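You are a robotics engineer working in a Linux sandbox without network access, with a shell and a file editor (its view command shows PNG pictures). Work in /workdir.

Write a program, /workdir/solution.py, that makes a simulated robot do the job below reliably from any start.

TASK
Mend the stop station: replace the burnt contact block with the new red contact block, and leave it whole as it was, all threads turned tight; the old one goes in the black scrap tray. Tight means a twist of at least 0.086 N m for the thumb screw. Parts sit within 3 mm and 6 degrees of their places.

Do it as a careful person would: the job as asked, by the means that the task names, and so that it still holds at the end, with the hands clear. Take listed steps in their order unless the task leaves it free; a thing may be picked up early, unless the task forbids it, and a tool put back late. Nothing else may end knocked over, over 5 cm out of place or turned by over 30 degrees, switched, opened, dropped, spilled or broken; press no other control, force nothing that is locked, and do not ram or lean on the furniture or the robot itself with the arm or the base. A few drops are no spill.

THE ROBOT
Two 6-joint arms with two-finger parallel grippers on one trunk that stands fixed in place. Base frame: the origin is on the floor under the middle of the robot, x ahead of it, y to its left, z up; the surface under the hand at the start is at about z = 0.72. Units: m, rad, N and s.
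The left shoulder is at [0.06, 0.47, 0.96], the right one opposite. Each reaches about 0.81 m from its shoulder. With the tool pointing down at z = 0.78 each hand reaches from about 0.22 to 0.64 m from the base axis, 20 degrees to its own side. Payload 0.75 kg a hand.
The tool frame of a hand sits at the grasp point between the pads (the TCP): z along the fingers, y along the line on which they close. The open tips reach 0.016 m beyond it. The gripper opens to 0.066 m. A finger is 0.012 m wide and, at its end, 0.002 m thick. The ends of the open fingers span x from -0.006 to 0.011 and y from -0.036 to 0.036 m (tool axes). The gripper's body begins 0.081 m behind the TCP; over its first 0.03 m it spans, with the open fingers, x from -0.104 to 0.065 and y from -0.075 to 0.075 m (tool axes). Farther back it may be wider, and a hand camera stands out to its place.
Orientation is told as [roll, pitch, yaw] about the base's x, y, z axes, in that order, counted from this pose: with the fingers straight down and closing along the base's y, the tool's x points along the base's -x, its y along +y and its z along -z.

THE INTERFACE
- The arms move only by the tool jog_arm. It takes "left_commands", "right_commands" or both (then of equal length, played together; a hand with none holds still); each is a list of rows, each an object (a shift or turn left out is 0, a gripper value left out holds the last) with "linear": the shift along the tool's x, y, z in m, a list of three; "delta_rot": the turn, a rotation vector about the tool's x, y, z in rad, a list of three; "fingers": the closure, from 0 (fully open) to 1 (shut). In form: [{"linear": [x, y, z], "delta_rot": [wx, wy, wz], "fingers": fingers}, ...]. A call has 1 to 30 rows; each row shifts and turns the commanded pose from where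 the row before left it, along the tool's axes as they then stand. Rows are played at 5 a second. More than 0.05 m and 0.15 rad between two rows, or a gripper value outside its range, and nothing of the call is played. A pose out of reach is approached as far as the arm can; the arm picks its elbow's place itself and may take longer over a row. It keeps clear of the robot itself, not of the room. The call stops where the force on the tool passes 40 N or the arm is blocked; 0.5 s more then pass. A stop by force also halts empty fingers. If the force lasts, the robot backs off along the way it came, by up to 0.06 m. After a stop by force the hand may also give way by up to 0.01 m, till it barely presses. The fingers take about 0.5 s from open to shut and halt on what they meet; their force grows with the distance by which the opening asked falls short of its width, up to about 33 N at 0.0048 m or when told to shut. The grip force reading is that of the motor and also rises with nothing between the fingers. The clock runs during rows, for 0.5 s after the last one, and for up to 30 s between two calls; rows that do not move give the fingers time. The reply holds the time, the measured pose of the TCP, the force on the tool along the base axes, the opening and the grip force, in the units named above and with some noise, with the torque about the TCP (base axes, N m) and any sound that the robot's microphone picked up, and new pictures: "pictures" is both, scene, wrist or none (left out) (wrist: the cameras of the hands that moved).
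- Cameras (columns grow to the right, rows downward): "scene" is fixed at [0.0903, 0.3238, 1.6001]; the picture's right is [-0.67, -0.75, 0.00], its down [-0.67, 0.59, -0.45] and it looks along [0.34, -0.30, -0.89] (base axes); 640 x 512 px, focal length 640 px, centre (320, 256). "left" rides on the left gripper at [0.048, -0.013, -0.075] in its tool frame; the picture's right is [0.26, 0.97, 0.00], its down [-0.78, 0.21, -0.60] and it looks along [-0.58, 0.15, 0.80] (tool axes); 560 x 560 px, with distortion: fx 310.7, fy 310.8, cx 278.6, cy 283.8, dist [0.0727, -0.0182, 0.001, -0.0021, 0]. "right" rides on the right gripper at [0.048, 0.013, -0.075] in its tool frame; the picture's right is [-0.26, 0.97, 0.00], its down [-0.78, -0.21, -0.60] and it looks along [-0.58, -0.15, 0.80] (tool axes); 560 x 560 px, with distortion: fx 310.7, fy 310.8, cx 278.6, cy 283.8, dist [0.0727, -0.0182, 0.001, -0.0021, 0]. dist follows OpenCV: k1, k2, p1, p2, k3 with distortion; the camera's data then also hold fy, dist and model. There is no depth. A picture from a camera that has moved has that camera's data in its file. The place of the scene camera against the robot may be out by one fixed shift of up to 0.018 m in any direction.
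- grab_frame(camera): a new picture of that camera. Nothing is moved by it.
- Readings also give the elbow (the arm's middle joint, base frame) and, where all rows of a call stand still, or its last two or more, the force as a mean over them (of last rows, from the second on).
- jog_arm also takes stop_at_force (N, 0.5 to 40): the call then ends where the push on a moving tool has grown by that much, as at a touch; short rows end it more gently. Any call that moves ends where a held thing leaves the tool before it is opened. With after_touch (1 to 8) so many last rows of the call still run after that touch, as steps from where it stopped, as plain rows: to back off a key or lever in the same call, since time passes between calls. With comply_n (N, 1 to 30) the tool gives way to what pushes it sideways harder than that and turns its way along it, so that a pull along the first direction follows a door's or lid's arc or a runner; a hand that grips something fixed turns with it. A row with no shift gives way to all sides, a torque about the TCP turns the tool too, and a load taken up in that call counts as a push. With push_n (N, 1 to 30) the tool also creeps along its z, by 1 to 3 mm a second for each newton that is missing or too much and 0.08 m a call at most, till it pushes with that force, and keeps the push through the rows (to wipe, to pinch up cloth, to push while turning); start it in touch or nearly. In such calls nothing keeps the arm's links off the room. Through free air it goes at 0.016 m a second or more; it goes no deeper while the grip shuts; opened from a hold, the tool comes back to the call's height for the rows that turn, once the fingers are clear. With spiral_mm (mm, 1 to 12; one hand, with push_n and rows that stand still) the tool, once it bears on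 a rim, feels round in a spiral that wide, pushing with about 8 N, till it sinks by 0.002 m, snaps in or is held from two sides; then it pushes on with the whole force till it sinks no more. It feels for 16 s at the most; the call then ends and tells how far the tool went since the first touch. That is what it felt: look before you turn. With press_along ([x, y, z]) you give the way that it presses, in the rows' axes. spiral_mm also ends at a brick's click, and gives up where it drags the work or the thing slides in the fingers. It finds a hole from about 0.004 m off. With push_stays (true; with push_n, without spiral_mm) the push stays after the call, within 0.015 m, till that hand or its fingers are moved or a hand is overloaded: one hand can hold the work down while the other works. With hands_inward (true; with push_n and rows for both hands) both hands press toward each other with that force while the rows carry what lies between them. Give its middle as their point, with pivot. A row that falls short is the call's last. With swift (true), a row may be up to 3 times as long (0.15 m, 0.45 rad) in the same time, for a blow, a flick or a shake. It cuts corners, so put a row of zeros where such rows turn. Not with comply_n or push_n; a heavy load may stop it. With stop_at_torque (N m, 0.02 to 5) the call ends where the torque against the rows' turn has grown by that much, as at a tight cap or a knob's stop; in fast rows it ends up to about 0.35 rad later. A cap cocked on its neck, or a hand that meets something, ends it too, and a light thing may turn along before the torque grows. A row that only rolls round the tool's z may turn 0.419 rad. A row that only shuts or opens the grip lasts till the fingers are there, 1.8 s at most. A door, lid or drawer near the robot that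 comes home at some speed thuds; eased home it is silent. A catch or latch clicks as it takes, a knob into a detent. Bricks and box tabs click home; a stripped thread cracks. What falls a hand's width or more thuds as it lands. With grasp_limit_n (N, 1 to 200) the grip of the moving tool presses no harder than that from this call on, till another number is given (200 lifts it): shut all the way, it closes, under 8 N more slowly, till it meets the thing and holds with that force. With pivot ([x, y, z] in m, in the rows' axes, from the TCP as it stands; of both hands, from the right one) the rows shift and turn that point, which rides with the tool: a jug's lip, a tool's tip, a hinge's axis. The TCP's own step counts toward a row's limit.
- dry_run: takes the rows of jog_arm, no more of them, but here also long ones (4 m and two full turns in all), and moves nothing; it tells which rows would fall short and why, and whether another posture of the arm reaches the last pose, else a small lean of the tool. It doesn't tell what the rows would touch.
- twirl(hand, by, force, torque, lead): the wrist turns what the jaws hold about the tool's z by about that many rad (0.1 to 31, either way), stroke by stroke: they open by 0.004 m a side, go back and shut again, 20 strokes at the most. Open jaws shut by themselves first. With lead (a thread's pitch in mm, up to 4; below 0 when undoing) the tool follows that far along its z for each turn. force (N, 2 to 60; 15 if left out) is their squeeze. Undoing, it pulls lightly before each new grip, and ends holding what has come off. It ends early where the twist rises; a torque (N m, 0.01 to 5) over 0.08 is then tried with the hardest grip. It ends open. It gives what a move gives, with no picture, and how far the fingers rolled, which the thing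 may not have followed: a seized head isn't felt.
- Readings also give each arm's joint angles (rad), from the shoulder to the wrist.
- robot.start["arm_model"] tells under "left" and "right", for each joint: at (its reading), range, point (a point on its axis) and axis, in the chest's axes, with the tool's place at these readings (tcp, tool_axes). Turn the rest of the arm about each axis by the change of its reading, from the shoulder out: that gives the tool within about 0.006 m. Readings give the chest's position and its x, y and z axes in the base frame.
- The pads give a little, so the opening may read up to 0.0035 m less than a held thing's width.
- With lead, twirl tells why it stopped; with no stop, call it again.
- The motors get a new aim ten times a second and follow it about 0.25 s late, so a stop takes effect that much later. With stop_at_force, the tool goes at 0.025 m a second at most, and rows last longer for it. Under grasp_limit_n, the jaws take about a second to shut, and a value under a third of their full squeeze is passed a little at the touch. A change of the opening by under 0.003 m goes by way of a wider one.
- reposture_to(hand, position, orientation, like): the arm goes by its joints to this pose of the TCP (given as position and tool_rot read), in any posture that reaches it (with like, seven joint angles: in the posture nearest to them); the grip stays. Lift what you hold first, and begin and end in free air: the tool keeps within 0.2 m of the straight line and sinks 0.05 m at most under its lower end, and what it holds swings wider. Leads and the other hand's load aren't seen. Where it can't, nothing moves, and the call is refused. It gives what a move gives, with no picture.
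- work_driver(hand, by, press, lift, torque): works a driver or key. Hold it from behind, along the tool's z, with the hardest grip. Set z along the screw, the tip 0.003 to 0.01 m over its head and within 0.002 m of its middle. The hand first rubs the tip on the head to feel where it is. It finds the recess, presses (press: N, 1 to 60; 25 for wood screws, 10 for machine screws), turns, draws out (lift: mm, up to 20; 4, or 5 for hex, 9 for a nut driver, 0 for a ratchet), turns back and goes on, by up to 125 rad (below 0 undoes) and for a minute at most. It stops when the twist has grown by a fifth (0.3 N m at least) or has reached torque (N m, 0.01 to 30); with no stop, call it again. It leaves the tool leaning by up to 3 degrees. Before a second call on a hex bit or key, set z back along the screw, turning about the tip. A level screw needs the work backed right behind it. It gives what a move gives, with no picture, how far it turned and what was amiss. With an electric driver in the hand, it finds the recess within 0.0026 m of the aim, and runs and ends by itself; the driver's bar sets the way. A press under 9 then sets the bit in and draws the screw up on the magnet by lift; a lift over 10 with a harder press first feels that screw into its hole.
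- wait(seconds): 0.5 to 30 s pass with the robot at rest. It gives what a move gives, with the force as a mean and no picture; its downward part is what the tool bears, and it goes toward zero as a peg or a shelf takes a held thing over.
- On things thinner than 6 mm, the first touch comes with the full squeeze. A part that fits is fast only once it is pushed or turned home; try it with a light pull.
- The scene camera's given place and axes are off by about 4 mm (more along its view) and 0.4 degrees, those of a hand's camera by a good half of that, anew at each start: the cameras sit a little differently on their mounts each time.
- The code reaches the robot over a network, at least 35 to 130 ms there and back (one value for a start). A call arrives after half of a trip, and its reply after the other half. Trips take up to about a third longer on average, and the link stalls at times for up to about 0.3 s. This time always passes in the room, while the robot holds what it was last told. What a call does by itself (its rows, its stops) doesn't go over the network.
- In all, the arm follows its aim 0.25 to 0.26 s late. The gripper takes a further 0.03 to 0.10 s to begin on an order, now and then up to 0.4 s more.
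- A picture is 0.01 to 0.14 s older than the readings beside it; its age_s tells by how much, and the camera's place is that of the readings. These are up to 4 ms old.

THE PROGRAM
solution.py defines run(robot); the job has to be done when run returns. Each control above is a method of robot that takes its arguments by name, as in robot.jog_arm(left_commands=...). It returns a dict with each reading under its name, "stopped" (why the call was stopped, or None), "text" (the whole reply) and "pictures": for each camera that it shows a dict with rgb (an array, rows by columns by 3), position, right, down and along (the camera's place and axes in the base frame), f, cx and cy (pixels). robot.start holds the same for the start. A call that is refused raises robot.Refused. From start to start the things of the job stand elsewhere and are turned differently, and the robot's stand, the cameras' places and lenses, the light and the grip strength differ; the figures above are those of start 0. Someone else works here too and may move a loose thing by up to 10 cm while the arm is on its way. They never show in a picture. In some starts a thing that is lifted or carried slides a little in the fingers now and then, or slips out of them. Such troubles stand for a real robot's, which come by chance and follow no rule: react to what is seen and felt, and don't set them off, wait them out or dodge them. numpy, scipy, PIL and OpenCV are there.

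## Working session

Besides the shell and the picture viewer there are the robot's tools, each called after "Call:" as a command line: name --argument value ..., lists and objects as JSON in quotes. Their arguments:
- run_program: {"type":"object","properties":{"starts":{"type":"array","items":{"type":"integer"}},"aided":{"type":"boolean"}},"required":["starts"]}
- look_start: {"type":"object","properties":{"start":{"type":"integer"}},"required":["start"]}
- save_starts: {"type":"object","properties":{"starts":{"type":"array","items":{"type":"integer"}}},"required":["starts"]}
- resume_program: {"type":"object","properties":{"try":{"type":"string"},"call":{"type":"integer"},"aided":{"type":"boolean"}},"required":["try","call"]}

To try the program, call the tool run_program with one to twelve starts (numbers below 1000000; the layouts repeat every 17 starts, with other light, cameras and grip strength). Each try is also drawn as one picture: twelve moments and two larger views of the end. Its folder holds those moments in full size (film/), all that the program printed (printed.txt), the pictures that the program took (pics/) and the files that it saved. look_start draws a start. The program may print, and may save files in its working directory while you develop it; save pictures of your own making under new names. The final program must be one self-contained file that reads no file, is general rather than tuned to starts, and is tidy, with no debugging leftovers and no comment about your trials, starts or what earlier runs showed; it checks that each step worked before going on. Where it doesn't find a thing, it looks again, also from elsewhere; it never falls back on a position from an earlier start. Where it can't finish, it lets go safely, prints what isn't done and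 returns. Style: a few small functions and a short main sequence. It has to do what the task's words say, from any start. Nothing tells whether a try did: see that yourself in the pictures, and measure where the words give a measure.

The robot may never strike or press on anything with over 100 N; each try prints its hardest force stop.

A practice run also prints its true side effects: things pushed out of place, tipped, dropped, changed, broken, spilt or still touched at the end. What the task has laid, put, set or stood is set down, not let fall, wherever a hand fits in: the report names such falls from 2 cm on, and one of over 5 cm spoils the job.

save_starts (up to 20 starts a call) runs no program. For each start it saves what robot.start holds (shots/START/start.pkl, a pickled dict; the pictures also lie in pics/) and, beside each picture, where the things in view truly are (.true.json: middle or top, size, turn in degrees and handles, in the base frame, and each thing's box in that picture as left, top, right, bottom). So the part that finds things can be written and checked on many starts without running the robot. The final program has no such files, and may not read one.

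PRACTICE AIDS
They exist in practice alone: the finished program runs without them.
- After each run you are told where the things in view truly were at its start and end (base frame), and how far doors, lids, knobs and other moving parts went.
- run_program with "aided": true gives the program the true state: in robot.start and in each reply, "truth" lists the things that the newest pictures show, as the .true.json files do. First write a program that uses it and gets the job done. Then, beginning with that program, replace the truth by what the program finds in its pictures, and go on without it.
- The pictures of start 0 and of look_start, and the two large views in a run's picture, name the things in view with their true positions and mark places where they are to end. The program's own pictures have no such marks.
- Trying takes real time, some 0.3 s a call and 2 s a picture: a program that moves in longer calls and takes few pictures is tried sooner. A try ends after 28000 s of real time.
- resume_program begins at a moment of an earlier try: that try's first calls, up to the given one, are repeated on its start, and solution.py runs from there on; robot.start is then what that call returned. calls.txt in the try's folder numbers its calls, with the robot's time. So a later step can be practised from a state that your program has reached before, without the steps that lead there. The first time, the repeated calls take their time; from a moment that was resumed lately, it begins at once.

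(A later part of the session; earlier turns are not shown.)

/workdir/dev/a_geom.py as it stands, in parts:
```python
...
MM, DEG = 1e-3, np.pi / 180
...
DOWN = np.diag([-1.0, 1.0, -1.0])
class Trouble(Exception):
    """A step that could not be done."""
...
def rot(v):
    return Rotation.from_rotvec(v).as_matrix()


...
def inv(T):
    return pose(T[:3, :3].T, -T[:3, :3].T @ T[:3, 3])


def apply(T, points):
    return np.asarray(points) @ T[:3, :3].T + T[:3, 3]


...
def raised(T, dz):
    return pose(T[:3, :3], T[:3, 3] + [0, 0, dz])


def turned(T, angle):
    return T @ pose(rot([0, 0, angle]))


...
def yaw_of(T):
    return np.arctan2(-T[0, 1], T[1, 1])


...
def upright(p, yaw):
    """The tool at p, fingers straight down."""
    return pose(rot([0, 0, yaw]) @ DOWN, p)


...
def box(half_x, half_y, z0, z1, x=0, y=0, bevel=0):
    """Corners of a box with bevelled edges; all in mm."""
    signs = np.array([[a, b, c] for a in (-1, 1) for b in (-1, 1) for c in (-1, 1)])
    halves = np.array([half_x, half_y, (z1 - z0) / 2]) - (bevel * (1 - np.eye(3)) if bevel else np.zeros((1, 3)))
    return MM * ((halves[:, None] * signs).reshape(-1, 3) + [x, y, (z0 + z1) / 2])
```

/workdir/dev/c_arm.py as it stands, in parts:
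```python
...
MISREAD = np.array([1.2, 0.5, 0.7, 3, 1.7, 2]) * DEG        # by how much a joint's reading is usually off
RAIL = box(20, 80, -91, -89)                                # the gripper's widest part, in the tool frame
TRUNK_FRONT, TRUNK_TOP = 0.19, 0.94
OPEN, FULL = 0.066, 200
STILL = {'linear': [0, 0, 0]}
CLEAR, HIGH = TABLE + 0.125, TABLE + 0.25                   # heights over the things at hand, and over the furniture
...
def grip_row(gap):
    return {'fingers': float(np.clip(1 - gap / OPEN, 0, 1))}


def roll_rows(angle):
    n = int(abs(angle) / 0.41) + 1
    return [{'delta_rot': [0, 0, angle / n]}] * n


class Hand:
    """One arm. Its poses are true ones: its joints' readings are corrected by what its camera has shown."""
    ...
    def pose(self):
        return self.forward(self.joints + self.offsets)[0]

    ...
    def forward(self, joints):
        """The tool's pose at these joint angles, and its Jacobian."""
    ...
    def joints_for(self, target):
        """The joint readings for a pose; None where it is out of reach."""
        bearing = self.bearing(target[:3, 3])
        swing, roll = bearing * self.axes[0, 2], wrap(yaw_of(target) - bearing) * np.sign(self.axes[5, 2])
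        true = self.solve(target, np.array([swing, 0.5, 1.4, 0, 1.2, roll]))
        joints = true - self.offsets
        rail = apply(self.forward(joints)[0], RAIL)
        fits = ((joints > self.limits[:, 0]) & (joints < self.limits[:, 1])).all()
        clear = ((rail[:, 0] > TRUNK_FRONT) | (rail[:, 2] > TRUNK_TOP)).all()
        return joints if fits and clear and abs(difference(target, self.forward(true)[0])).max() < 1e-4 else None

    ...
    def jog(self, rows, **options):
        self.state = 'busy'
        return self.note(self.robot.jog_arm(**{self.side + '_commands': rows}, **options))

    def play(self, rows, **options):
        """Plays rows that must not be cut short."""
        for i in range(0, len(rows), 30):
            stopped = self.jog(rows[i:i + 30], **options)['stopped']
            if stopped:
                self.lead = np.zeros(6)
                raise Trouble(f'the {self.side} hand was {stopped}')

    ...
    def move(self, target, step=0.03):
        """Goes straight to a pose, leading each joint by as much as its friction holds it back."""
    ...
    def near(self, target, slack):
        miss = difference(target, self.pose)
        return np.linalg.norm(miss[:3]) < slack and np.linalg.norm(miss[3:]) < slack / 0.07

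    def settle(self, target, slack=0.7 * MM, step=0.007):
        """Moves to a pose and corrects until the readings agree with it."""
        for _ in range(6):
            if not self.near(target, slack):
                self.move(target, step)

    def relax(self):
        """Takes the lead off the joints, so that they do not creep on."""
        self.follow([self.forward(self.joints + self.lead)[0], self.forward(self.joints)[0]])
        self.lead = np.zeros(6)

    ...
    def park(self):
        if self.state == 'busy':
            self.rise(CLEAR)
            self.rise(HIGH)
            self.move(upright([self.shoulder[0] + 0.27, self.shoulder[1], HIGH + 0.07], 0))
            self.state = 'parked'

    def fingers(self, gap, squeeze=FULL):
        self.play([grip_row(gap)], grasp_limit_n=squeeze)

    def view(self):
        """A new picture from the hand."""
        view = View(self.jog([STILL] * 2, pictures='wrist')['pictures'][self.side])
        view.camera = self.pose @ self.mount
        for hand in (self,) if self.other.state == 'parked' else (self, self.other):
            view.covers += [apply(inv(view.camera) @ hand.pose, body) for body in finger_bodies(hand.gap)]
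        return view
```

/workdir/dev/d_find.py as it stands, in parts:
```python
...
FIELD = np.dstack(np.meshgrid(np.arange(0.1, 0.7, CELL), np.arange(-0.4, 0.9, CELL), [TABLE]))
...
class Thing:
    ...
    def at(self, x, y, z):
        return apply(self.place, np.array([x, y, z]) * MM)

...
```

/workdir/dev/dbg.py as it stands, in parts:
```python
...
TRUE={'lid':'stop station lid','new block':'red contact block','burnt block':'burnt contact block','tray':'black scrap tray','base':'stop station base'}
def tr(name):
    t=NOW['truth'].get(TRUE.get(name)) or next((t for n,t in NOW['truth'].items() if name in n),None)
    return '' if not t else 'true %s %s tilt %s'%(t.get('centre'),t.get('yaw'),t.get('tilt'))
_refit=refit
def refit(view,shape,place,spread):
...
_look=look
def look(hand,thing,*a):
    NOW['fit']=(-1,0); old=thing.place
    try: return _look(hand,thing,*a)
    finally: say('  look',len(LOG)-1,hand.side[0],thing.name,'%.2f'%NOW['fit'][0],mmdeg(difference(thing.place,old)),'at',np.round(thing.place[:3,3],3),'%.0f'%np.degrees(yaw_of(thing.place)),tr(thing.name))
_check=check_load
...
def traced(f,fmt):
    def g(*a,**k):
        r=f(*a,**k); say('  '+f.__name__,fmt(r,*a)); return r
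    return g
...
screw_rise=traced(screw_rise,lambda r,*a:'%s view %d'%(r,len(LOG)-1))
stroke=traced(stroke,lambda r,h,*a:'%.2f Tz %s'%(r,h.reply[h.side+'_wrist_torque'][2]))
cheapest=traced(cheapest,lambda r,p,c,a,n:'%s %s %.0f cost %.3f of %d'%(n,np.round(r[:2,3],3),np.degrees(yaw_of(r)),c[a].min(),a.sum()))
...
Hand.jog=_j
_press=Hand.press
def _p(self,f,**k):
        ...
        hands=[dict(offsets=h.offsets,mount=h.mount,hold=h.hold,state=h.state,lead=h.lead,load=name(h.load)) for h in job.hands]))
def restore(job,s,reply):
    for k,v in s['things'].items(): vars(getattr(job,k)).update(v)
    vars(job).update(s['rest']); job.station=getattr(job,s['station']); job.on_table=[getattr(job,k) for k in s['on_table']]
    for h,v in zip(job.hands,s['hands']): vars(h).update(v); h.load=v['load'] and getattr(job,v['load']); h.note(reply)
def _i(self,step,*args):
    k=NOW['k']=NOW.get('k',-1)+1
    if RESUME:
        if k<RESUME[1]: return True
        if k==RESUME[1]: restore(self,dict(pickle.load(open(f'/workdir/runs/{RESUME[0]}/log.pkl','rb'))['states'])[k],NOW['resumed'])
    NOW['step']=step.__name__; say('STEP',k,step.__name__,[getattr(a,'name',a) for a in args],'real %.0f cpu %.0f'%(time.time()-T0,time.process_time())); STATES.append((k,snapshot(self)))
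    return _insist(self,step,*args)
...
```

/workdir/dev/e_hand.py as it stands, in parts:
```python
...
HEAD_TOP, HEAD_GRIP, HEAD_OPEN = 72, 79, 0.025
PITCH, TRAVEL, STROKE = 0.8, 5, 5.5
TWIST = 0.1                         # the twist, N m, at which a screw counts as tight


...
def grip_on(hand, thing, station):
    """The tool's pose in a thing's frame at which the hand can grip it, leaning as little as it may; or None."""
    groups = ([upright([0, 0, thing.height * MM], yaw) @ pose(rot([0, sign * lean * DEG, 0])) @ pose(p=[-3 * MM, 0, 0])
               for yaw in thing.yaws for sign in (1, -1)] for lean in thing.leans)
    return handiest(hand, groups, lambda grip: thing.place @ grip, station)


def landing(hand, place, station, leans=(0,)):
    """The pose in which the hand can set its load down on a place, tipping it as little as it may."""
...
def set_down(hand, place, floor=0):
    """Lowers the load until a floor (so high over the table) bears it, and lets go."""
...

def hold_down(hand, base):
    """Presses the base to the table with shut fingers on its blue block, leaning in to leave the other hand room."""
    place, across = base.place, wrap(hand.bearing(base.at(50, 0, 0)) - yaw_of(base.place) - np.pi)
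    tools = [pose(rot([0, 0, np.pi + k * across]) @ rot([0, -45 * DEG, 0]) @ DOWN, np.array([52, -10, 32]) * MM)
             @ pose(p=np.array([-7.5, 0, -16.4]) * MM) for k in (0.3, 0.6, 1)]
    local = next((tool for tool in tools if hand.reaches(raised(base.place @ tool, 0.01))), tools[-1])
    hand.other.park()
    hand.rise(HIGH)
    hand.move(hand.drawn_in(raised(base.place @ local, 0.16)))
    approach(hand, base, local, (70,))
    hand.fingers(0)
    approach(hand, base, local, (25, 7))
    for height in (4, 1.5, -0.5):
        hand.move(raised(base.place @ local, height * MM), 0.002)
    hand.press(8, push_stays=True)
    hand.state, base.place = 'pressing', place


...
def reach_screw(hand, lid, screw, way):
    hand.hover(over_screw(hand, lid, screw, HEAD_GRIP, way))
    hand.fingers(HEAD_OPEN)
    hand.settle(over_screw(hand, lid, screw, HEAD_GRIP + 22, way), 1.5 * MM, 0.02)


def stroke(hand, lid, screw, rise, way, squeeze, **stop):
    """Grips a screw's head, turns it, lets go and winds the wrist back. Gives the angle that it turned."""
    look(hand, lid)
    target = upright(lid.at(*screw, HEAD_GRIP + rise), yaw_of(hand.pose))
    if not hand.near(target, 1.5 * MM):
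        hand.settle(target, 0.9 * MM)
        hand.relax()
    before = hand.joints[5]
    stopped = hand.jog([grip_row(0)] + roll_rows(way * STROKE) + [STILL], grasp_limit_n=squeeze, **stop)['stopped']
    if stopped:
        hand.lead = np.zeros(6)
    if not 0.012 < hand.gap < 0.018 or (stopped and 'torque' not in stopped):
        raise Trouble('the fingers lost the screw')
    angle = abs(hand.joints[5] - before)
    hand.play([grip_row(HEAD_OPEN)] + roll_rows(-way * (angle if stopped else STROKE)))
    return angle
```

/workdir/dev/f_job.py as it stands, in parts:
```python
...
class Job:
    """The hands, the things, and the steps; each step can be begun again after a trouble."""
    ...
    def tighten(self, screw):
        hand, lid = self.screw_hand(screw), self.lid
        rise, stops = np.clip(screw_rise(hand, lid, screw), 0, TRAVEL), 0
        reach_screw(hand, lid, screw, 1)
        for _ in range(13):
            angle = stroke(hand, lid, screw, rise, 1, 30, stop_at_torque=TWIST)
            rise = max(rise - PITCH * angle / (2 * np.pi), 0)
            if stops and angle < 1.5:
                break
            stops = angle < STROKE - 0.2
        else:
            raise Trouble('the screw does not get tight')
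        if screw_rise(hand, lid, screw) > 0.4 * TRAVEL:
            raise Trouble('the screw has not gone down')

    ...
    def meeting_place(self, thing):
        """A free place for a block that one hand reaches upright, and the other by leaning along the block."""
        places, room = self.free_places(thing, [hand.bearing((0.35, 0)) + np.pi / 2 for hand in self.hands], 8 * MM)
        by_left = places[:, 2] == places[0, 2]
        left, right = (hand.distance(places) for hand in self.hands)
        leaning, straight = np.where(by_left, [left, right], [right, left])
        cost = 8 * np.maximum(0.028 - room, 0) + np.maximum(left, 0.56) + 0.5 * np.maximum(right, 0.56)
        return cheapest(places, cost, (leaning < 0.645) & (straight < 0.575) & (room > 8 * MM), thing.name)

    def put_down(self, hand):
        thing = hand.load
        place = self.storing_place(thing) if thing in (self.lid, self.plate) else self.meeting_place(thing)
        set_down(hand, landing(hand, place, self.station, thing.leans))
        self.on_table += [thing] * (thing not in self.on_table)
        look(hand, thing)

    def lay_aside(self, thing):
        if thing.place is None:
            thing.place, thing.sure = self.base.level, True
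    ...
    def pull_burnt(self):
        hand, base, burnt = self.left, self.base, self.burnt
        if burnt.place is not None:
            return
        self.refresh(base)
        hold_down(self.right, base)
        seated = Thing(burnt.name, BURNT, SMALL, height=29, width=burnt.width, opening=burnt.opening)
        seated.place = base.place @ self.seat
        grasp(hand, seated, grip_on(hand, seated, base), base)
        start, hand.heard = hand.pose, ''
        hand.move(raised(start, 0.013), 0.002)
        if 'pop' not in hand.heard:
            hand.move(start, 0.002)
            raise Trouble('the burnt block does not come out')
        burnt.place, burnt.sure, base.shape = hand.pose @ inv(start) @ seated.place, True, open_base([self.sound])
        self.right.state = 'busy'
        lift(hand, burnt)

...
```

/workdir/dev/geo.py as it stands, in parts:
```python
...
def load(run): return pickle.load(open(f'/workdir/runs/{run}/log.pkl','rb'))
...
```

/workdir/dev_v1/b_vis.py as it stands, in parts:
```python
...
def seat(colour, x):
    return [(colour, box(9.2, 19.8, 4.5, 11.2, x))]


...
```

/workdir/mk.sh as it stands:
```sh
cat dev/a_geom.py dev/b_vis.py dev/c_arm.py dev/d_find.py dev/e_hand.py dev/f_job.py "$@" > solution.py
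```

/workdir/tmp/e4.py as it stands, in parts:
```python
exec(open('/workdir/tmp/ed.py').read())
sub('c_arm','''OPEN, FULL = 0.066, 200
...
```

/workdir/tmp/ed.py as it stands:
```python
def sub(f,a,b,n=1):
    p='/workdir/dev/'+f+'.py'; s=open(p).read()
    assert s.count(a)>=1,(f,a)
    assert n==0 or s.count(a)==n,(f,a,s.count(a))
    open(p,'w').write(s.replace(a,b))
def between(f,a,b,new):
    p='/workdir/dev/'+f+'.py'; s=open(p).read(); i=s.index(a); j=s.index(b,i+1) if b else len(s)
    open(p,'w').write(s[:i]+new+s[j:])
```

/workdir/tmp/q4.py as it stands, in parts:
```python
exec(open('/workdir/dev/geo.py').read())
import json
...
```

```bash
cd /workdir && cat > tmp/e5.py <<'EOF'
exec(open('/workdir/tmp/ed.py').read())
sub('c_arm','''RAIL = box(20, 80, -91, -89)                                # the gripper's widest part, in the tool frame
''','''RAIL, PADDLE = box(20, 80, -91, -89), box(22, 28, -111, -81, -82)       # the gripper's wide parts, in the tool frame
''')
sub('c_arm','''        rail = apply(self.forward(joints)[0], RAIL)
''','''        body = apply(self.forward(joints)[0], np.vstack([RAIL, PADDLE * [0.7, 0.5, 1]]))
''')
sub('c_arm','((rail[:, 0] > TRUNK_FRONT) | (rail[:, 2] > TRUNK_TOP)).all()','((body[:, 0] > TRUNK_FRONT) | (body[:, 2] > TRUNK_TOP)).all()')
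sub('c_arm','''    def view(self):''','''    def twist(self):
        """The torque on the tool about the vertical, as a mean of some readings."""
        return np.mean([self.jog([STILL])[self.side + '_wrist_torque'][2] for _ in range(6)])

    def view(self):''')
sub('e_hand','''TWIST = 0.1                         # the twist, N m, at which a screw counts as tight
''','''TIGHT = 0.086                       # the twist, N m, from which a screw counts as tight
''')
between('e_hand','def hold_down(','    hand.other.park()\n    hand.rise(HIGH)','''def leaning_in(hand, base, seat):
    """A pose in the base's frame with the fingertips on the blue block, a bent wrist, and room over a seat."""
    def cost(tool):
        joints = hand.joints_for(raised(base.place @ tool, -5 * MM))
        if joints is None:
            return np.inf
        apart = abs(apply(inv(seat) @ tool, np.vstack([RAIL, PADDLE])))[:, None, :2] - [[0.08, 0.022], [0.028, 0.104]]
        room = np.linalg.norm(np.maximum(apart, 0), axis=2).min()
        return 0.03 * abs(joints[3]) - 0.15 * min(joints[4], 0.5) - 2 * min(room, 0.035)

    turns = [rot([0, 0, yaw * DEG]) @ rot([0, -lean * DEG, 0]) @ DOWN @ rot([0, 0, roll * DEG])
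             for roll in (0, 45, -45) for lean in (45, 38, 31) for yaw in range(135, 226, 15)]
    return min((pose(R, np.array([51, -10, 32]) * MM - R @ [7.5 * MM, 0, 16.4 * MM]) for R in turns), key=cost)


def hold_down(hand, base, seat):
    """Presses the base to the table with shut fingers, so that the other hand can pull a block from a seat."""
    place, local = base.place, leaning_in(hand, base, seat)
''')
sub('e_hand','''    hand.state, base.place = 'pressing', place
''','''    if hand.pose[2, 3] < (base.place @ local)[2, 3] - 6 * MM:
        raise Trouble('the fingers slid off the blue block')
    hand.state, base.place = 'pressing', place
''')
between('e_hand','def stroke(',None,'''def turn_screw(hand, lid, screw, rise, rows, squeeze, **stop):
    """Grips a screw's head and rolls the wrist. Gives the angle by which it rolled."""
    look(hand, lid)
    target = upright(lid.at(*screw, HEAD_GRIP + rise), yaw_of(hand.pose))
    if not hand.near(target, 1.5 * MM):
        hand.settle(target, 0.9 * MM)
        hand.relax()
    before = hand.joints[5]
    stopped = hand.jog([grip_row(0)] + rows + [STILL], grasp_limit_n=squeeze, **stop)['stopped']
    if stopped:
        hand.lead = np.zeros(6)
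    if not 0.012 < hand.gap < 0.018 or (stopped and 'torque' not in stopped):
        raise Trouble('the fingers lost the screw')
    return abs(hand.joints[5] - before)


def stroke(hand, lid, screw, rise, way, squeeze, **stop):
    """Turns a screw as far as the wrist goes, lets go and winds the wrist back. Gives the angle that it turned."""
    angle = turn_screw(hand, lid, screw, rise, roll_rows(way * STROKE), squeeze, **stop)
    hand.play([grip_row(HEAD_OPEN)] + roll_rows(-way * (angle if angle < STROKE - 0.05 else STROKE)))
    return angle


def pull_tight(hand, lid, screw, rise):
    """Turns a screw slowly on, so that the fingers slip if it is home. Gives the twist that it took."""
    turn_screw(hand, lid, screw, rise, roll_rows(0.15) * 6, 30)
    gripped = hand.twist()
    hand.fingers(HEAD_OPEN)
    twist = gripped - hand.twist()
    hand.play(roll_rows(-0.9))
    return twist
''')
between('f_job','        rise, stops = np.clip(','        if screw_rise(hand, lid, screw) > 0.4','''        rise = np.clip(screw_rise(hand, lid, screw), 0, TRAVEL)
        reach_screw(hand, lid, screw, 1)
        for k in range(12):
            angle = stroke(hand, lid, screw, rise, 1, 30, stop_at_torque=TIGHT)
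            rise = max(rise - PITCH * angle / (2 * np.pi), 0)
            if (angle < STROKE - 0.2 or k >= 6) and any(pull_tight(hand, lid, screw, rise) >= TIGHT for _ in range(2)):
                break
        else:
            raise Trouble('the screw does not get tight')
''')
sub('f_job','hold_down(self.right, base)','hold_down(self.right, base, self.seat)')
between('f_job',"        start, hand.heard = hand.pose, ''","            hand.move(start, 0.002)","""        start = hand.pose
        for _ in range(4):
            if hand.pose[2, 3] < start[2, 3] + 9 * MM:
                hand.move(raised(start, 0.013), 0.002)
        if 'pop' not in hand.heard + self.right.heard:
""")
sub('f_job','''        return cheapest(places, cost, (leaning < 0.645) & (straight < 0.575) & (room > 8 * MM), thing.name)
''','''        handy = (leaning < 0.645) & (straight < 0.575) & (places[:, 0] > TRUNK_FRONT + 0.095)
        return cheapest(places, cost, handy & (room > 8 * MM), thing.name)
''')
sub('f_job','''        set_down(hand, landing(hand, place, self.station, thing.leans))
        self.on_table''','''        try:
            set_down(hand, landing(hand, place, self.station, thing.leans))
        except Trouble:
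            self.free &= np.linalg.norm(FIELD - place[:3, 3], axis=2) > 0.01
            raise
        self.on_table''')
sub('dbg',"_press=Hand.press","pull_tight=traced(pull_tight,lambda r,*a:'%.3f'%r)\nleaning_in=traced(leaning_in,lambda r,h,b,*a:'%s'%np.round(h.joints_for(b.place@r),2))\n_press=Hand.press")
sub('dbg',"'%.2f Tz %s'%(r,h.reply[h.side+'_wrist_torque'][2]))","'%.2f'%r)")
sub('dbg',"""    try: return _look(hand,thing,*a)
""","""    try: return _look(hand,thing,*a)
""")
sub('dbg',"""    t=NOW['truth'].get(TRUE.get(name)) or next((t for n,t in NOW['truth'].items() if name in n),None)
    return '' if not t else 'true %s %s tilt %s'%(t.get('centre'),t.get('yaw'),t.get('tilt'))""","""    t=NOW['truth'].get(TRUE.get(name)) or next((t for n,t in NOW['truth'].items() if name in n),None)
    s=NOW['truth'].get('thumb screw') if name=='lid' and t else None
    return '' if not t else 'true %s %s tilt %s'%(t.get('centre'),t.get('yaw'),t.get('tilt'))+(' screw %.0f'%((s['yaw']-t['yaw']+180)%360-180) if s else '')""")
EOF
python3 tmp/e5.py; export OMP_NUM_THREADS=1; cat > tmp/q5.py <<'EOF'
exec(open('/workdir/dev/geo.py').read())
import glob,copy
src=open('/workdir/dev/dbg.py').read(); exec(src[src.index('def restore('):src.index('def _i(')])
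class R: pass
for run in sorted(glob.glob('/workdir/runs/02[67]_*')):
    d=load(run.split('/')[-1]); r=R(); r.start=d['start']; job=Job(r); restore(job,dict(d['states'])[11],r.start); out=run[-8:]
    L=leaning_in(job.right,job.base,job.seat); out+=' hold '+str([None if j is None else np.round(j[3:5],2).tolist() for j in (job.right.joints_for(raised(job.base.place@L,z)) for z in (0,.07,.16))])
    for t in (job.burnt,job.new):
        try: p=job.meeting_place(t); t=copy.copy(t); t.place=p; out+=' | %s %.0f '%(np.round(p[:2,3],3),np.degrees(yaw_of(p)))+str([None if g is None else round(np.degrees(np.arccos(-g[2,2]))) for g in (grip_on(h,t,job.base) for h in job.hands)])
        except Trouble as e: out+=' | none'
    out+=' new '+str([None if g is None else round(np.degrees(np.arccos(-g[2,2]))) for g in (grip_on(h,job.new,job.base) for h in job.hands)])
    print(out)
EOF
python3 tmp/q5.py
```

```text
6_start0 hold [[-0.32, 0.51], [-0.25, 0.63], [-0.18, 0.84]] | [ 0.3   -0.032] 32 [0, 0] | [ 0.3   -0.032] 32 [0, 0] new [0, 0]
_start11 hold [[0.99, 0.5], [0.81, 0.6], [0.63, 0.77]] | [ 0.336 -0.064] 32 [10, 0] | [ 0.336 -0.068] 32 [10, 0] new [None, 0]
6_start3 hold [[0.65, 0.8], [0.59, 0.9], [0.52, 1.1]] | [ 0.344 -0.008] 32 [0, 0] | [ 0.344 -0.008] 32 [0, 0] new [0, None]
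6_start9 hold [[1.14, 0.87], [1.02, 0.94], [0.89, 1.07]] | [0.44  0.048] 148 [0, 20] | [0.288 0.132] 148 [0, 20] new [25, 0]
start110 hold [[-0.14, 0.52], [-0.12, 0.66], [-0.09, 0.88]] | [ 0.344 -0.008] 32 [0, 0] | [ 0.344 -0.012] 32 [0, 0] new [None, 0]
start129 hold [[0.83, 1.31], [0.81, 1.4], [0.8, 1.54]] | [ 0.288 -0.04 ] 32 [0, 0] | [ 0.288 -0.04 ] 32 [0, 0] new [None, 0]
_start18 hold [[0.78, 1.21], [0.75, 1.29], [0.73, 1.43]] | [ 0.292 -0.028] 32 [0, 0] | [ 0.292 -0.028] 32 [0, 0] new [0, None]
_start36 hold [[-1.09, 0.8], [-0.96, 0.86], [-0.82, 0.99]] | [0.296 0.076] 148 [0, 0] | [0.296 0.072] 148 [0, 0] new [None, 0]
_start55 hold [[-1.27, 0.61], [-1.04, 0.68], [-0.82, 0.84]] | [0.288 0.036] 32 [0, 0] | [0.288 0.036] 32 [0, 0] new [0, None]
_start74 hold [[-0.38, 0.58], [-0.33, 0.69], [-0.27, 0.92]] | [ 0.356 -0.004] 32 [0, 0] | [ 0.356 -0.004] 32 [0, 0] new [0, 25]
```

```bash
cd /workdir && sh mk.sh dev/dbg.py && python3 -c "import ast;ast.parse(open('solution.py').read())"
```

```text
(no output)
```

Call:
run_program --starts '[55,129,36,92,148,166,184,202,220]' --aided true

```text
start 55: the program ran to its end; ended at 579 s after 316 calls; force stops 0; side effects: none; picture: runs/030_start55/film.png
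truly, at the start (base frame, m): stop station base middle [0.351, -0.022, 0.741], turned -138.0 degrees; stop station lid middle [0.344, -0.028, 0.764], turned -138.0 degrees; red contact block middle [0.406, 0.117, 0.735], turned 100.0 degrees; red button head middle [0.381, 0.006, 0.789], turned -138.0 degrees; green button head middle [0.344, -0.028, 0.784], turned -138.0 degrees; blue button head middle [0.307, -0.062, 0.784], turned -138.0 degrees; thumb screw middle [0.397, 0.055, 0.762], turned -138.0 degrees; thumb screw middle [0.432, 0.017, 0.762], turned -138.0 degrees; thumb screw middle [0.256, -0.073, 0.762], turned -138.0 degrees; thumb screw middle [0.291, -0.111, 0.762], turned -138.0 degrees; black scrap tray top [0.343, -0.195, 0.724], turned -81.0 degrees; black scrap tray middle [0.343, -0.195, 0.732], turned -81.0 degrees; screw stand middle [0.37, 0.195, 0.744], turned -90.0 degrees; tester lid clamp middle [0.621, -0.218, 0.817], turned to 90.0 degrees (shut 0.0, open 90.0); flash button middle [0.542, -0.09, 0.772], slid to -0.0 (shut 0.0, open 0.004); test button middle [0.542, -0.04, 0.772], slid to -0.0 (shut 0.0, open 0.004)
truly, at the end (base frame, m): stop station base middle [0.346, -0.019, 0.741], turned -135.0 degrees; stop station lid middle [0.34, -0.026, 0.764], turned -135.0 degrees; red contact block middle [0.406, 0.117, 0.735], turned 100.0 degrees; red button head middle [0.375, 0.01, 0.789], turned -135.0 degrees; green button head middle [0.34, -0.026, 0.784], turned -135.0 degrees; blue button head middle [0.304, -0.061, 0.784], turned -135.0 degrees; thumb screw middle [0.388, 0.06, 0.767], turned -140.0 degrees; thumb screw middle [0.425, 0.024, 0.767], turned -136.0 degrees; thumb screw middle [0.254, -0.075, 0.762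], turned -135.0 degrees; thumb screw middle [0.291, -0.111, 0.767], turned -141.0 degrees; black scrap tray top [0.343, -0.195, 0.724], turned -81.0 degrees; small white cup middle [0.53, 0.35, 0.759], turned -90.0 degrees; screw stand middle [0.37, 0.195, 0.744], turned -90.0 degrees; black scrap tray middle [0.343, -0.195, 0.732], turned -81.0 degrees
truly, parts that move: tester lid clamp turns from 0 (shut) to 90 (open) degrees: 90 at the start, 90 to 90 on the way, 90 at the end; flash button slides from 0 (shut) to 4 (open) mm: -0 at the start, -0 to -0 on the way, -0 at the end; test button slides from 0 (shut) to 4 (open) mm: -0 at the start, -0 to -0 on the way, -0 at the end
Trouble: the right hand cannot reach [ 0.262 -0.075  0.845]
Trouble: the right hand cannot reach [ 0.262 -0.075  0.845]
Trouble: the right hand cannot reach [ 0.262 -0.075  0.845]
Trouble: the right hand cannot reach [ 0.262 -0.075  0.845]
Trouble: the right hand cannot reach [ 0.262 -0.075  0.845]
Not done: undo a screw; find room on the table; take the lid off; take the plate off; find the burnt block; pull the burnt block; put the burnt block in the tray; fit the new block; put the plate back; put the lid back; tighten a screw; tighten a screw; tighten a screw; tighten a screw; slide the station back

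start 129: the program ran to its end; ended at 1988 s after 1124 calls; force stops 0; side effects: none; picture: runs/030_start129/film.png
truly, at the start (base frame, m): stop station base middle [0.393, 0.01, 0.741], turned -71.0 degrees; stop station lid middle [0.396, 0.001, 0.764], turned -71.0 degrees; red contact block middle [0.259, -0.221, 0.735], turned 104.0 degrees; red button head middle [0.38, 0.049, 0.789], turned -71.0 degrees; green button head middle [0.396, 0.001, 0.784], turned -71.0 degrees; blue button head middle [0.412, -0.046, 0.784], turned -71.0 degrees; thumb screw middle [0.341, 0.083, 0.762], turned -71.0 degrees; thumb screw middle [0.39, 0.1, 0.762], turned -71.0 degrees; thumb screw middle [0.402, -0.097, 0.762], turned -71.0 degrees; thumb screw middle [0.451, -0.08, 0.762], turned -71.0 degrees; black scrap tray top [0.405, -0.192, 0.724], turned -104.0 degrees; screw stand middle [0.37, 0.195, 0.744], turned -90.0 degrees; tester lid clamp middle [0.621, -0.218, 0.817], turned to 90.0 degrees (shut 0.0, open 90.0); black scrap tray middle [0.405, -0.192, 0.732], turned -104.0 degrees; circuit board middle [0.53, 0.13, 0.729], turned -86.0 degrees; test button middle [0.542, -0.04, 0.772], slid to -0.0 (shut 0.0, open 0.004)
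truly, at the end (base frame, m): stop station base middle [0.379, 0.015, 0.741], turned -73.0 degrees; stop station lid middle [0.381, 0.006, 0.764], turned -73.0 degrees; red button head middle [0.367, 0.054, 0.789], turned -73.0 degrees; green button head middle [0.381, 0.006, 0.784], turned -73.0 degrees; blue button head middle [0.396, -0.042, 0.784], turned -73.0 degrees; thumb screw middle [0.329, 0.089, 0.762], turned -105.0 degrees; thumb screw middle [0.379, 0.104, 0.762], turned -139.0 degrees; thumb screw middle [0.384, -0.093, 0.762], turned -112.0 degrees; thumb screw middle [0.434, -0.078, 0.762], turned -113.0 degrees; burnt contact block middle [0.405, -0.191, 0.739], turned 128.0 degrees; black scrap tray top [0.406, -0.192, 0.724], turned -104.0 degrees; screw stand middle [0.37, 0.195, 0.744], turned -90.0 degrees; black scrap tray middle [0.406, -0.192, 0.732], turned -104.0 degrees; green cup nest middle [0.705, -0.615, 0.857], turned -90.0 degrees; tester lid clamp middle [0.621, -0.218, 0.817], turned to 90.0 degrees (shut 0.0, open 90.0)
truly, parts that move: tester lid clamp turns from 0 (shut) to 90 (open) degrees: 90 at the start, 90 to 90 on the way, 90 at the end; test button slides from 0 (shut) to 4 (open) mm: -0 at the start, -0 to -0 on the way, -0 at the end; flash button slides from 0 (shut) to 4 (open) mm: -0 at the start, -0 to -0 on the way, -0 at the end; tester lid turns from 0 (shut) to 100 (open) degrees: -0 at the start, -0 to -0 on the way, -0 at the end
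Trouble: the plate jams on its way in
Trouble: the lid jams on its way in
Trouble: the lid jams on its way in
Trouble: the lid jams on its way in
Trouble: the lid jams on its way in
Done.

start 36: the program ran to its end; ended at 1074 s after 474 calls; force stops 0; side effects: none; picture: runs/030_start36/film.png
truly, at the start (base frame, m): stop station base middle [0.38, 0.043, 0.741], turned -125.0 degrees; stop station lid middle [0.375, 0.035, 0.764], turned -125.0 degrees; red contact block middle [0.322, -0.141, 0.735], turned 130.0 degrees; red button head middle [0.403, 0.077, 0.789], turned -125.0 degrees; green button head middle [0.375, 0.035, 0.784], turned -125.0 degrees; blue button head middle [0.347, -0.006, 0.784], turned -125.0 degrees; thumb screw middle [0.408, 0.128, 0.762], turned -125.0 degrees; thumb screw middle [0.45, 0.099, 0.762], turned -125.0 degrees; thumb screw middle [0.3, -0.028, 0.762], turned -125.0 degrees; thumb screw middle [0.342, -0.058, 0.762], turned -125.0 degrees; black scrap tray top [0.437, -0.164, 0.724], turned 101.0 degrees; screw stand middle [0.42, 0.195, 0.744], turned -90.0 degrees; black scrap tray middle [0.437, -0.164, 0.732], turned 101.0 degrees; circuit board middle [0.58, 0.13, 0.729], turned -86.0 degrees; flash button middle [0.592, -0.09, 0.772], slid to -0.0 (shut 0.0, open 0.004); test button middle [0.592, -0.04, 0.772], slid to -0.0 (shut 0.0, open 0.004)
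truly, at the end (base frame, m): stop station base middle [0.371, 0.043, 0.741], turned -126.0 degrees; white shield plate middle [0.366, 0.036, 0.761], turned -126.0 degrees; stop station lid middle [0.388, 0.158, 0.779], turned -155.0 degrees; red contact block middle [0.322, -0.141, 0.735], turned 130.0 degrees; red button head middle [0.432, 0.166, 0.813], turned -155.0 degrees; green button head middle [0.388, 0.148, 0.796], turned -155.0 degrees; blue button head middle [0.344, 0.127, 0.785], turned -155.0 degrees; thumb screw middle [0.459, 0.217, 0.811], turned -170.0 degrees; thumb screw middle [0.484, 0.174, 0.794], turned -162.0 degrees; thumb screw middle [0.292, 0.139, 0.766], turned -157.0 degrees; thumb screw middle [0.316, 0.098, 0.746], turned -156.0 degrees; black scrap tray top [0.437, -0.164, 0.724], turned 101.0 degrees; screw stand middle [0.42, 0.195, 0.744], turned -90.0 degrees; water bottle middle [0.68, 0.51, 0.826], turned -70.0 degrees
truly, parts that move: flash button slides from 0 (shut) to 4 (open) mm: -0 at the start, -0 to -0 on the way, -0 at the end; test button slides from 0 (shut) to 4 (open) mm: -0 at the start, -0 to -0 on the way, -0 at the end; tester lid clamp turns from 0 (shut) to 90 (open) degrees: 90 at the start, 90 to 90 on the way, 90 at the end; tester lid turns from 0 (shut) to 100 (open) degrees: -0 at the start, -0 to -0 on the way, -0 at the end
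Trouble: the left hand was stopped in row 19 (left hand): the held thing left the tool; the commanded pose is now the measured one
Trouble: the lid is nowhere to be seen
Trouble: the lid is nowhere to be seen
Trouble: the lid is nowhere to be seen
Trouble: the lid is nowhere to be seen
Not done: take the lid off; take the plate off; find the burnt block; pull the burnt block; put the burnt block in the tray; fit the new block; put the plate back; put the lid back; tighten a screw; tighten a screw; tighten a screw; tighten a screw; slide the station back

start 92: the program ran to its end; ended at 1524 s after 874 calls; force stops 0; side effects: none; picture: runs/030_start92/film.png
truly, at the start (base frame, m): stop station base middle [0.32, 0.157, 0.741], turned -87.0 degrees; stop station lid middle [0.321, 0.148, 0.764], turned -87.0 degrees; red contact block middle [0.3, -0.071, 0.735], turned -13.0 degrees; red button head middle [0.318, 0.198, 0.789], turned -87.0 degrees; green button head middle [0.321, 0.148, 0.784], turned -87.0 degrees; blue button head middle [0.324, 0.098, 0.784], turned -87.0 degrees; thumb screw middle [0.289, 0.241, 0.762], turned -87.0 degrees; thumb screw middle [0.341, 0.244, 0.762], turned -87.0 degrees; thumb screw middle [0.301, 0.052, 0.762], turned -87.0 degrees; thumb screw middle [0.352, 0.055, 0.762], turned -87.0 degrees; black scrap tray top [0.454, 0.105, 0.724], turned -31.0 degrees; screw stand middle [0.42, 0.345, 0.744], turned -90.0 degrees; small white cup middle [0.58, 0.5, 0.759], turned -90.0 degrees; battery pack middle [0.62, 0.4, 0.731], turned -80.0 degrees; circuit board middle [0.58, 0.28, 0.729], turned -86.0 degrees; lid middle [0.68, 0.66, 0.93], turned -70.0 degrees
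truly, at the end (base frame, m): stop station base middle [0.299, 0.177, 0.741], turned -96.0 degrees; stop station lid middle [0.298, 0.168, 0.764], turned -96.0 degrees; red button head middle [0.302, 0.218, 0.789], turned -96.0 degrees; green button head middle [0.298, 0.168, 0.784], turned -96.0 degrees; blue button head middle [0.293, 0.118, 0.784], turned -96.0 degrees; thumb screw middle [0.281, 0.265, 0.762], turned -142.0 degrees; thumb screw middle [0.333, 0.26, 0.762], turned -142.0 degrees; thumb screw middle [0.263, 0.076, 0.762], turned -141.0 degrees; thumb screw middle [0.314, 0.071, 0.762], turned -162.0 degrees; burnt contact block middle [0.455, 0.104, 0.739], turned -132.0 degrees; black scrap tray top [0.454, 0.105, 0.724], turned -31.0 degrees; black scrap tray middle [0.454, 0.105, 0.732], turned -31.0 degrees; screw stand middle [0.42, 0.345, 0.744], turned -90.0 degrees; flash button middle [0.592, 0.06, 0.772], slid to -0.0 (shut 0.0, open 0.004); test button middle [0.592, 0.11, 0.772], slid to -0.0 (shut 0.0, open 0.004); circuit board middle [0.58, 0.28, 0.729], turned -86.0 degrees
truly, parts that move: flash button slides from 0 (shut) to 4 (open) mm: -0 at the start, -0 to -0 on the way, -0 at the end; test button slides from 0 (shut) to 4 (open) mm: -0 at the start, -0 to -0 on the way, -0 at the end; tester lid clamp turns from 0 (shut) to 90 (open) degrees: 90 at the start, 90 to 90 on the way, 90 at the end
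Trouble: the left hand cannot reach [0.27  0.075 0.845]
Trouble: the left hand cannot reach [0.27  0.075 0.818]
Trouble: the left hand cannot reach [0.27  0.074 0.818]
Trouble: the left hand cannot reach [0.27  0.074 0.818]
Trouble: the left hand cannot reach [0.27  0.074 0.818]
Trouble: the left hand cannot reach [0.27  0.074 0.818]
Trouble: the left hand cannot reach [0.27  0.074 0.818]
Trouble: the left hand cannot reach [0.27  0.074 0.818]
Trouble: the left hand cannot reach [0.27  0.074 0.818]
Trouble: the left hand cannot reach [0.27  0.074 0.818]
Not done: tighten a screw; slide the station back

start 148: the program ran to its end; ended at 1009 s after 555 calls; force stops 0; side effects: none; picture: runs/030_start148/film.png
truly, at the start (base frame, m): stop station base middle [0.394, 0.137, 0.741], turned -107.0 degrees; stop station lid middle [0.391, 0.129, 0.764], turned -107.0 degrees; red contact block middle [0.36, -0.038, 0.735], turned 74.0 degrees; red button head middle [0.406, 0.177, 0.789], turned -107.0 degrees; green button head middle [0.391, 0.129, 0.784], turned -107.0 degrees; blue button head middle [0.376, 0.081, 0.784], turned -107.0 degrees; thumb screw middle [0.395, 0.227, 0.762], turned -107.0 degrees; thumb screw middle [0.444, 0.212, 0.762], turned -107.0 degrees; thumb screw middle [0.338, 0.046, 0.762], turned -107.0 degrees; thumb screw middle [0.388, 0.03, 0.762], turned -107.0 degrees; black scrap tray top [0.461, -0.104, 0.724], turned -112.0 degrees; screw stand middle [0.42, 0.295, 0.744], turned -90.0 degrees; black scrap tray middle [0.461, -0.104, 0.732], turned -112.0 degrees; circuit board middle [0.58, 0.23, 0.729], turned -86.0 degrees; test button middle [0.592, 0.06, 0.772], slid to -0.0 (shut 0.0,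 open 0.004); flash button middle [0.592, 0.01, 0.772], slid to -0.0 (shut 0.0, open 0.004)
truly, at the end (base frame, m): stop station base middle [0.383, 0.14, 0.741], turned -108.0 degrees; white shield plate middle [0.381, 0.539, 0.727], turned -154.0 degrees; stop station lid middle [0.386, 0.419, 0.742], turned -154.0 degrees; red contact block middle [0.36, -0.038, 0.735], turned 74.0 degrees; red contact block middle [0.391, 0.163, 0.739], turned -108.0 degrees; green contact block middle [0.38, 0.13, 0.739], turned -108.0 degrees; blue contact block middle [0.365, 0.084, 0.739], turned -108.0 degrees; red button head middle [0.431, 0.441, 0.767], turned -154.0 degrees; green button head middle [0.386, 0.419, 0.762], turned -154.0 degrees; blue button head middle [0.341, 0.397, 0.762], turned -154.0 degrees; thumb screw middle [0.289, 0.401, 0.75], turned -163.0 degrees; thumb screw middle [0.312, 0.354, 0.75], turned -160.0 degrees; burnt contact block middle [0.461, -0.103, 0.739], turned 132.0 degrees; black scrap tray top [0.461, -0.104, 0.724], turned -112.0 degrees; screw stand middle [0.42, 0.295, 0.744], turned -90.0 degrees; battery pack middle [0.62, 0.35, 0.731], turned -80.0 degrees
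truly, parts that move: test button slides from 0 (shut) to 4 (open) mm: -0 at the start, -0 to -0 on the way, -0 at the end; flash button slides from 0 (shut) to 4 (open) mm: -0 at the start, -0 to -0 on the way, -0 at the end; tester lid clamp turns from 0 (shut) to 90 (open) degrees: 90 at the start, 90 to 90 on the way, 90 at the end; tester lid turns from 0 (shut) to 100 (open) degrees: -0 at the start, -0 to -0 on the way, -0 at the end; sprung pin bed slides from 0 (shut) to 1 (open) mm: -0 at the start, -0 to -0 on the way, -0 at the end
Trouble: the left hand cannot reach [ 0.37  -0.039  0.748]
Trouble: the left hand cannot reach [ 0.37  -0.038  0.749]
Trouble: the left hand cannot reach [ 0.37  -0.039  0.748]
Trouble: the left hand cannot reach [ 0.37  -0.038  0.748]
Trouble: the left hand cannot reach [ 0.37  -0.038  0.749]
Not done: fit the new block; put the plate back; put the lid back; tighten a screw; tighten a screw; tighten a screw; tighten a screw; slide the station back

start 166: the program ran to its end; ended at 1661 s after 1005 calls; force stops 0; side effects: none; picture: runs/030_start166/film.png
truly, at the start (base frame, m): stop station base middle [0.387, 0.124, 0.741], turned -93.0 degrees; stop station lid middle [0.386, 0.115, 0.764], turned -93.0 degrees; red contact block middle [0.47, 0.155, 0.735], turned 115.0 degrees; red button head middle [0.389, 0.165, 0.789], turned -93.0 degrees; green button head middle [0.386, 0.115, 0.784], turned -93.0 degrees; blue button head middle [0.383, 0.065, 0.784], turned -93.0 degrees; thumb screw middle [0.366, 0.211, 0.762], turned -93.0 degrees; thumb screw middle [0.418, 0.208, 0.762], turned -93.0 degrees; thumb screw middle [0.355, 0.022, 0.762], turned -93.0 degrees; thumb screw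 middle [0.407, 0.019, 0.762], turned -93.0 degrees; black scrap tray top [0.512, -0.026, 0.724], turned -50.0 degrees; screw stand middle [0.47, 0.345, 0.744], turned -90.0 degrees; circuit board middle [0.63, 0.28, 0.729], turned -86.0 degrees; small white cup middle [0.63, 0.5, 0.759], turned -90.0 degrees; black scrap tray middle [0.512, -0.026, 0.732], turned -50.0 degrees; battery pack middle [0.67, 0.4, 0.731], turned -80.0 degrees
truly, at the end (base frame, m): stop station base middle [0.388, 0.122, 0.741], turned -93.0 degrees; stop station lid middle [0.388, 0.113, 0.764], turned -93.0 degrees; red button head middle [0.391, 0.163, 0.789], turned -93.0 degrees; green button head middle [0.388, 0.113, 0.784], turned -93.0 degrees; blue button head middle [0.385, 0.063, 0.784], turned -93.0 degrees; thumb screw middle [0.368, 0.21, 0.762], turned -136.0 degrees; thumb screw middle [0.42, 0.207, 0.762], turned -137.0 degrees; thumb screw middle [0.356, 0.02, 0.762], turned -146.0 degrees; thumb screw middle [0.408, 0.017, 0.762], turned -133.0 degrees; burnt contact block middle [0.514, -0.03, 0.739], turned -136.0 degrees; black scrap tray top [0.514, -0.029, 0.724], turned -50.0 degrees; screw stand middle [0.47, 0.345, 0.744], turned -90.0 degrees
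truly, parts that move: flash button slides from 0 (shut) to 4 (open) mm: -0 at the start, -0 to -0 on the way, -0 at the end; test button slides from 0 (shut) to 4 (open) mm: -0 at the start, -0 to -0 on the way, -0 at the end; tester lid clamp turns from 0 (shut) to 90 (open) degrees: 90 at the start, 90 to 90 on the way, 90 at the end
Done.

start 184: the program ran to its end; ended at 1707 s after 965 calls; force stops 0; side effects: none; picture: runs/030_start184/film.png
truly, at the start (base frame, m): stop station base middle [0.364, 0.076, 0.741], turned -91.0 degrees; stop station lid middle [0.364, 0.067, 0.764], turned -91.0 degrees; red contact block middle [0.492, 0.199, 0.735], turned 73.0 degrees; red button head middle [0.364, 0.117, 0.789], turned -91.0 degrees; green button head middle [0.364, 0.067, 0.784], turned -91.0 degrees; blue button head middle [0.363, 0.017, 0.784], turned -91.0 degrees; thumb screw middle [0.339, 0.163, 0.762], turned -91.0 degrees; thumb screw middle [0.391, 0.162, 0.762], turned -91.0 degrees; thumb screw middle [0.336, -0.027, 0.762], turned -91.0 degrees; thumb screw middle [0.388, -0.028, 0.762], turned -91.0 degrees; black scrap tray top [0.488, -0.048, 0.724], turned -124.0 degrees; screw stand middle [0.47, 0.295, 0.744], turned -90.0 degrees; circuit board middle [0.63, 0.23, 0.729], turned -86.0 degrees; small white cup middle [0.63, 0.45, 0.759], turned -90.0 degrees; battery pack middle [0.67, 0.35, 0.731], turned -80.0 degrees; black scrap tray middle [0.488, -0.048, 0.732], turned -124.0 degrees
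truly, at the end (base frame, m): stop station base middle [0.343, 0.077, 0.741], turned -96.0 degrees; stop station lid middle [0.342, 0.069, 0.764], turned -96.0 degrees; red button head middle [0.348, 0.118, 0.789], turned -96.0 degrees; green button head middle [0.342, 0.069, 0.784], turned -96.0 degrees; blue button head middle [0.337, 0.019, 0.784], turned -96.0 degrees; thumb screw middle [0.327, 0.166, 0.762], turned -140.0 degrees; thumb screw middle [0.379, 0.16, 0.762], turned -163.0 degrees; thumb screw middle [0.306, -0.023, 0.762], turned -137.0 degrees; thumb screw middle [0.358, -0.029, 0.762], turned -136.0 degrees; burnt contact block middle [0.491, -0.049, 0.739], turned -139.0 degrees; black scrap tray top [0.489, -0.049, 0.724], turned -123.0 degrees; screw stand middle [0.47, 0.295, 0.744], turned -90.0 degrees; small white cup middle [0.63, 0.45, 0.759], turned -90.0 degrees
truly, parts that move: flash button slides from 0 (shut) to 4 (open) mm: -0 at the start, -0 to -0 on the way, -0 at the end; test button slides from 0 (shut) to 4 (open) mm: -0 at the start, -0 to -0 on the way, -0 at the end; tester lid clamp turns from 0 (shut) to 90 (open) degrees: 90 at the start, 90 to 90 on the way, 90 at the end; tester lid turns from 0 (shut) to 100 (open) degrees: -0 at the start, -0 to -0 on the way, -0 at the end
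Done.

start 202: the program ran to its end; ended at 1612 s after 996 calls; force stops 0; side effects: none; picture: runs/030_start202/film.png
truly, at the start (base frame, m): stop station base middle [0.39, 0.136, 0.741], turned -108.0 degrees; stop station lid middle [0.387, 0.127, 0.764], turned -108.0 degrees; red contact block middle [0.352, 0.322, 0.735], turned -75.0 degrees; red button head middle [0.403, 0.175, 0.789], turned -108.0 degrees; green button head middle [0.387, 0.127, 0.784], turned -108.0 degrees; blue button head middle [0.372, 0.08, 0.784], turned -108.0 degrees; thumb screw middle [0.392, 0.226, 0.762], turned -108.0 degrees; thumb screw middle [0.441, 0.21, 0.762], turned -108.0 degrees; thumb screw middle [0.333, 0.045, 0.762], turned -108.0 degrees; thumb screw middle [0.382, 0.029, 0.762], turned -108.0 degrees; black scrap tray top [0.531, 0.039, 0.724], turned -112.0 degrees; screw stand middle [0.47, 0.345, 0.744], turned -90.0 degrees; black scrap tray middle [0.531, 0.039, 0.732], turned -112.0 degrees; small white cup middle [0.63, 0.5, 0.759], turned -90.0 degrees; flash button middle [0.642, 0.06, 0.772], slid to -0.0 (shut 0.0, open 0.004); circuit board middle [0.63, 0.28, 0.729], turned -86.0 degrees
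truly, at the end (base frame, m): stop station base middle [0.391, 0.137, 0.741], turned -108.0 degrees; stop station lid middle [0.388, 0.128, 0.764], turned -108.0 degrees; red button head middle [0.404, 0.176, 0.789], turned -108.0 degrees; green button head middle [0.388, 0.128, 0.784], turned -108.0 degrees; blue button head middle [0.373, 0.081, 0.784], turned -108.0 degrees; thumb screw middle [0.393, 0.227, 0.762], turned -151.0 degrees; thumb screw middle [0.442, 0.211, 0.762], turned -150.0 degrees; thumb screw middle [0.334, 0.046, 0.762], turned -169.0 degrees; thumb screw middle [0.384, 0.03, 0.762], turned -148.0 degrees; burnt contact block middle [0.524, 0.044, 0.739], turned -133.0 degrees; black scrap tray top [0.531, 0.038, 0.724], turned -112.0 degrees; screw stand middle [0.47, 0.345, 0.744], turned -90.0 degrees
truly, parts that move: flash button slides from 0 (shut) to 4 (open) mm: -0 at the start, -0 to -0 on the way, -0 at the end; test button slides from 0 (shut) to 4 (open) mm: -0 at the start, -0 to -0 on the way, -0 at the end; tester lid clamp turns from 0 (shut) to 90 (open) degrees: 90 at the start, 90 to 90 on the way, 90 at the end
Done.

start 220: the program ran to its end; ended at 1331 s after 727 calls; force stops 0; side effects: none; picture: runs/030_start220/film.png
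truly, at the start (base frame, m): stop station base middle [0.407, 0.041, 0.741], turned -97.0 degrees; stop station lid middle [0.406, 0.032, 0.764], turned -97.0 degrees; red contact block middle [0.319, -0.095, 0.735], turned -65.0 degrees; red button head middle [0.412, 0.081, 0.789], turned -97.0 degrees; green button head middle [0.406, 0.032, 0.784], turned -97.0 degrees; blue button head middle [0.399, -0.018, 0.784], turned -97.0 degrees; thumb screw middle [0.392, 0.129, 0.762], turned -97.0 degrees; thumb screw middle [0.444, 0.123, 0.762], turned -97.0 degrees; thumb screw middle [0.368, -0.059, 0.762], turned -97.0 degrees; thumb screw middle [0.419, -0.066, 0.762], turned -97.0 degrees; black scrap tray top [0.406, -0.185, 0.724], turned -97.0 degrees; black scrap tray middle [0.406, -0.185, 0.732], turned -97.0 degrees; screw stand middle [0.42, 0.195, 0.744], turned -90.0 degrees; flash button middle [0.592, -0.09, 0.772], slid to -0.0 (shut 0.0, open 0.004); tester lid clamp middle [0.671, -0.218, 0.817], turned to 90.0 degrees (shut 0.0, open 90.0); test button middle [0.592, -0.04, 0.772], slid to -0.0 (shut 0.0, open 0.004)
truly, at the end (base frame, m): stop station base middle [0.391, 0.042, 0.741], turned -99.0 degrees; white shield plate middle [0.389, 0.033, 0.761], turned -99.0 degrees; stop station lid middle [0.385, 0.332, 0.742], turned -144.0 degrees; red contact block middle [0.4, 0.099, 0.739], turned 81.0 degrees; red button head middle [0.425, 0.362, 0.767], turned -144.0 degrees; green button head middle [0.385, 0.332, 0.762], turned -144.0 degrees; blue button head middle [0.345, 0.302, 0.762], turned -144.0 degrees; thumb screw middle [0.476, 0.368, 0.75], turned -151.0 degrees; thumb screw middle [0.292, 0.297, 0.75], turned -145.0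 degrees; thumb screw middle [0.323, 0.255, 0.75], turned -140.0 degrees; burnt contact block middle [0.407, -0.184, 0.739], turned 129.0 degrees; black scrap tray top [0.407, -0.185, 0.724], turned -97.0 degrees; small white cup middle [0.58, 0.35, 0.759], turned -90.0 degrees; screw stand middle [0.42, 0.195, 0.744], turned -90.0 degrees; black scrap tray middle [0.407, -0.185, 0.732], turned -97.0 degrees
truly, parts that move: flash button slides from 0 (shut) to 4 (open) mm: -0 at the start, -0 to -0 on the way, -0 at the end; tester lid clamp turns from 0 (shut) to 90 (open) degrees: 90 at the start, 90 to 90 on the way, 90 at the end; test button slides from 0 (shut) to 4 (open) mm: -0 at the start, -0 to -0 on the way, -0 at the end; tester lid turns from 0 (shut) to 100 (open) degrees: -0 at the start, -0 to -0 on the way, -0 at the end
Trouble: the lid jams on its way in
Trouble: the lid jams on its way in
Trouble: the lid jams on its way in
Trouble: the lid jams on its way in
Trouble: the lid jams on its way in
Not done: put the lid back; tighten a screw; tighten a screw; tighten a screw; tighten a screw; slide the station back
```

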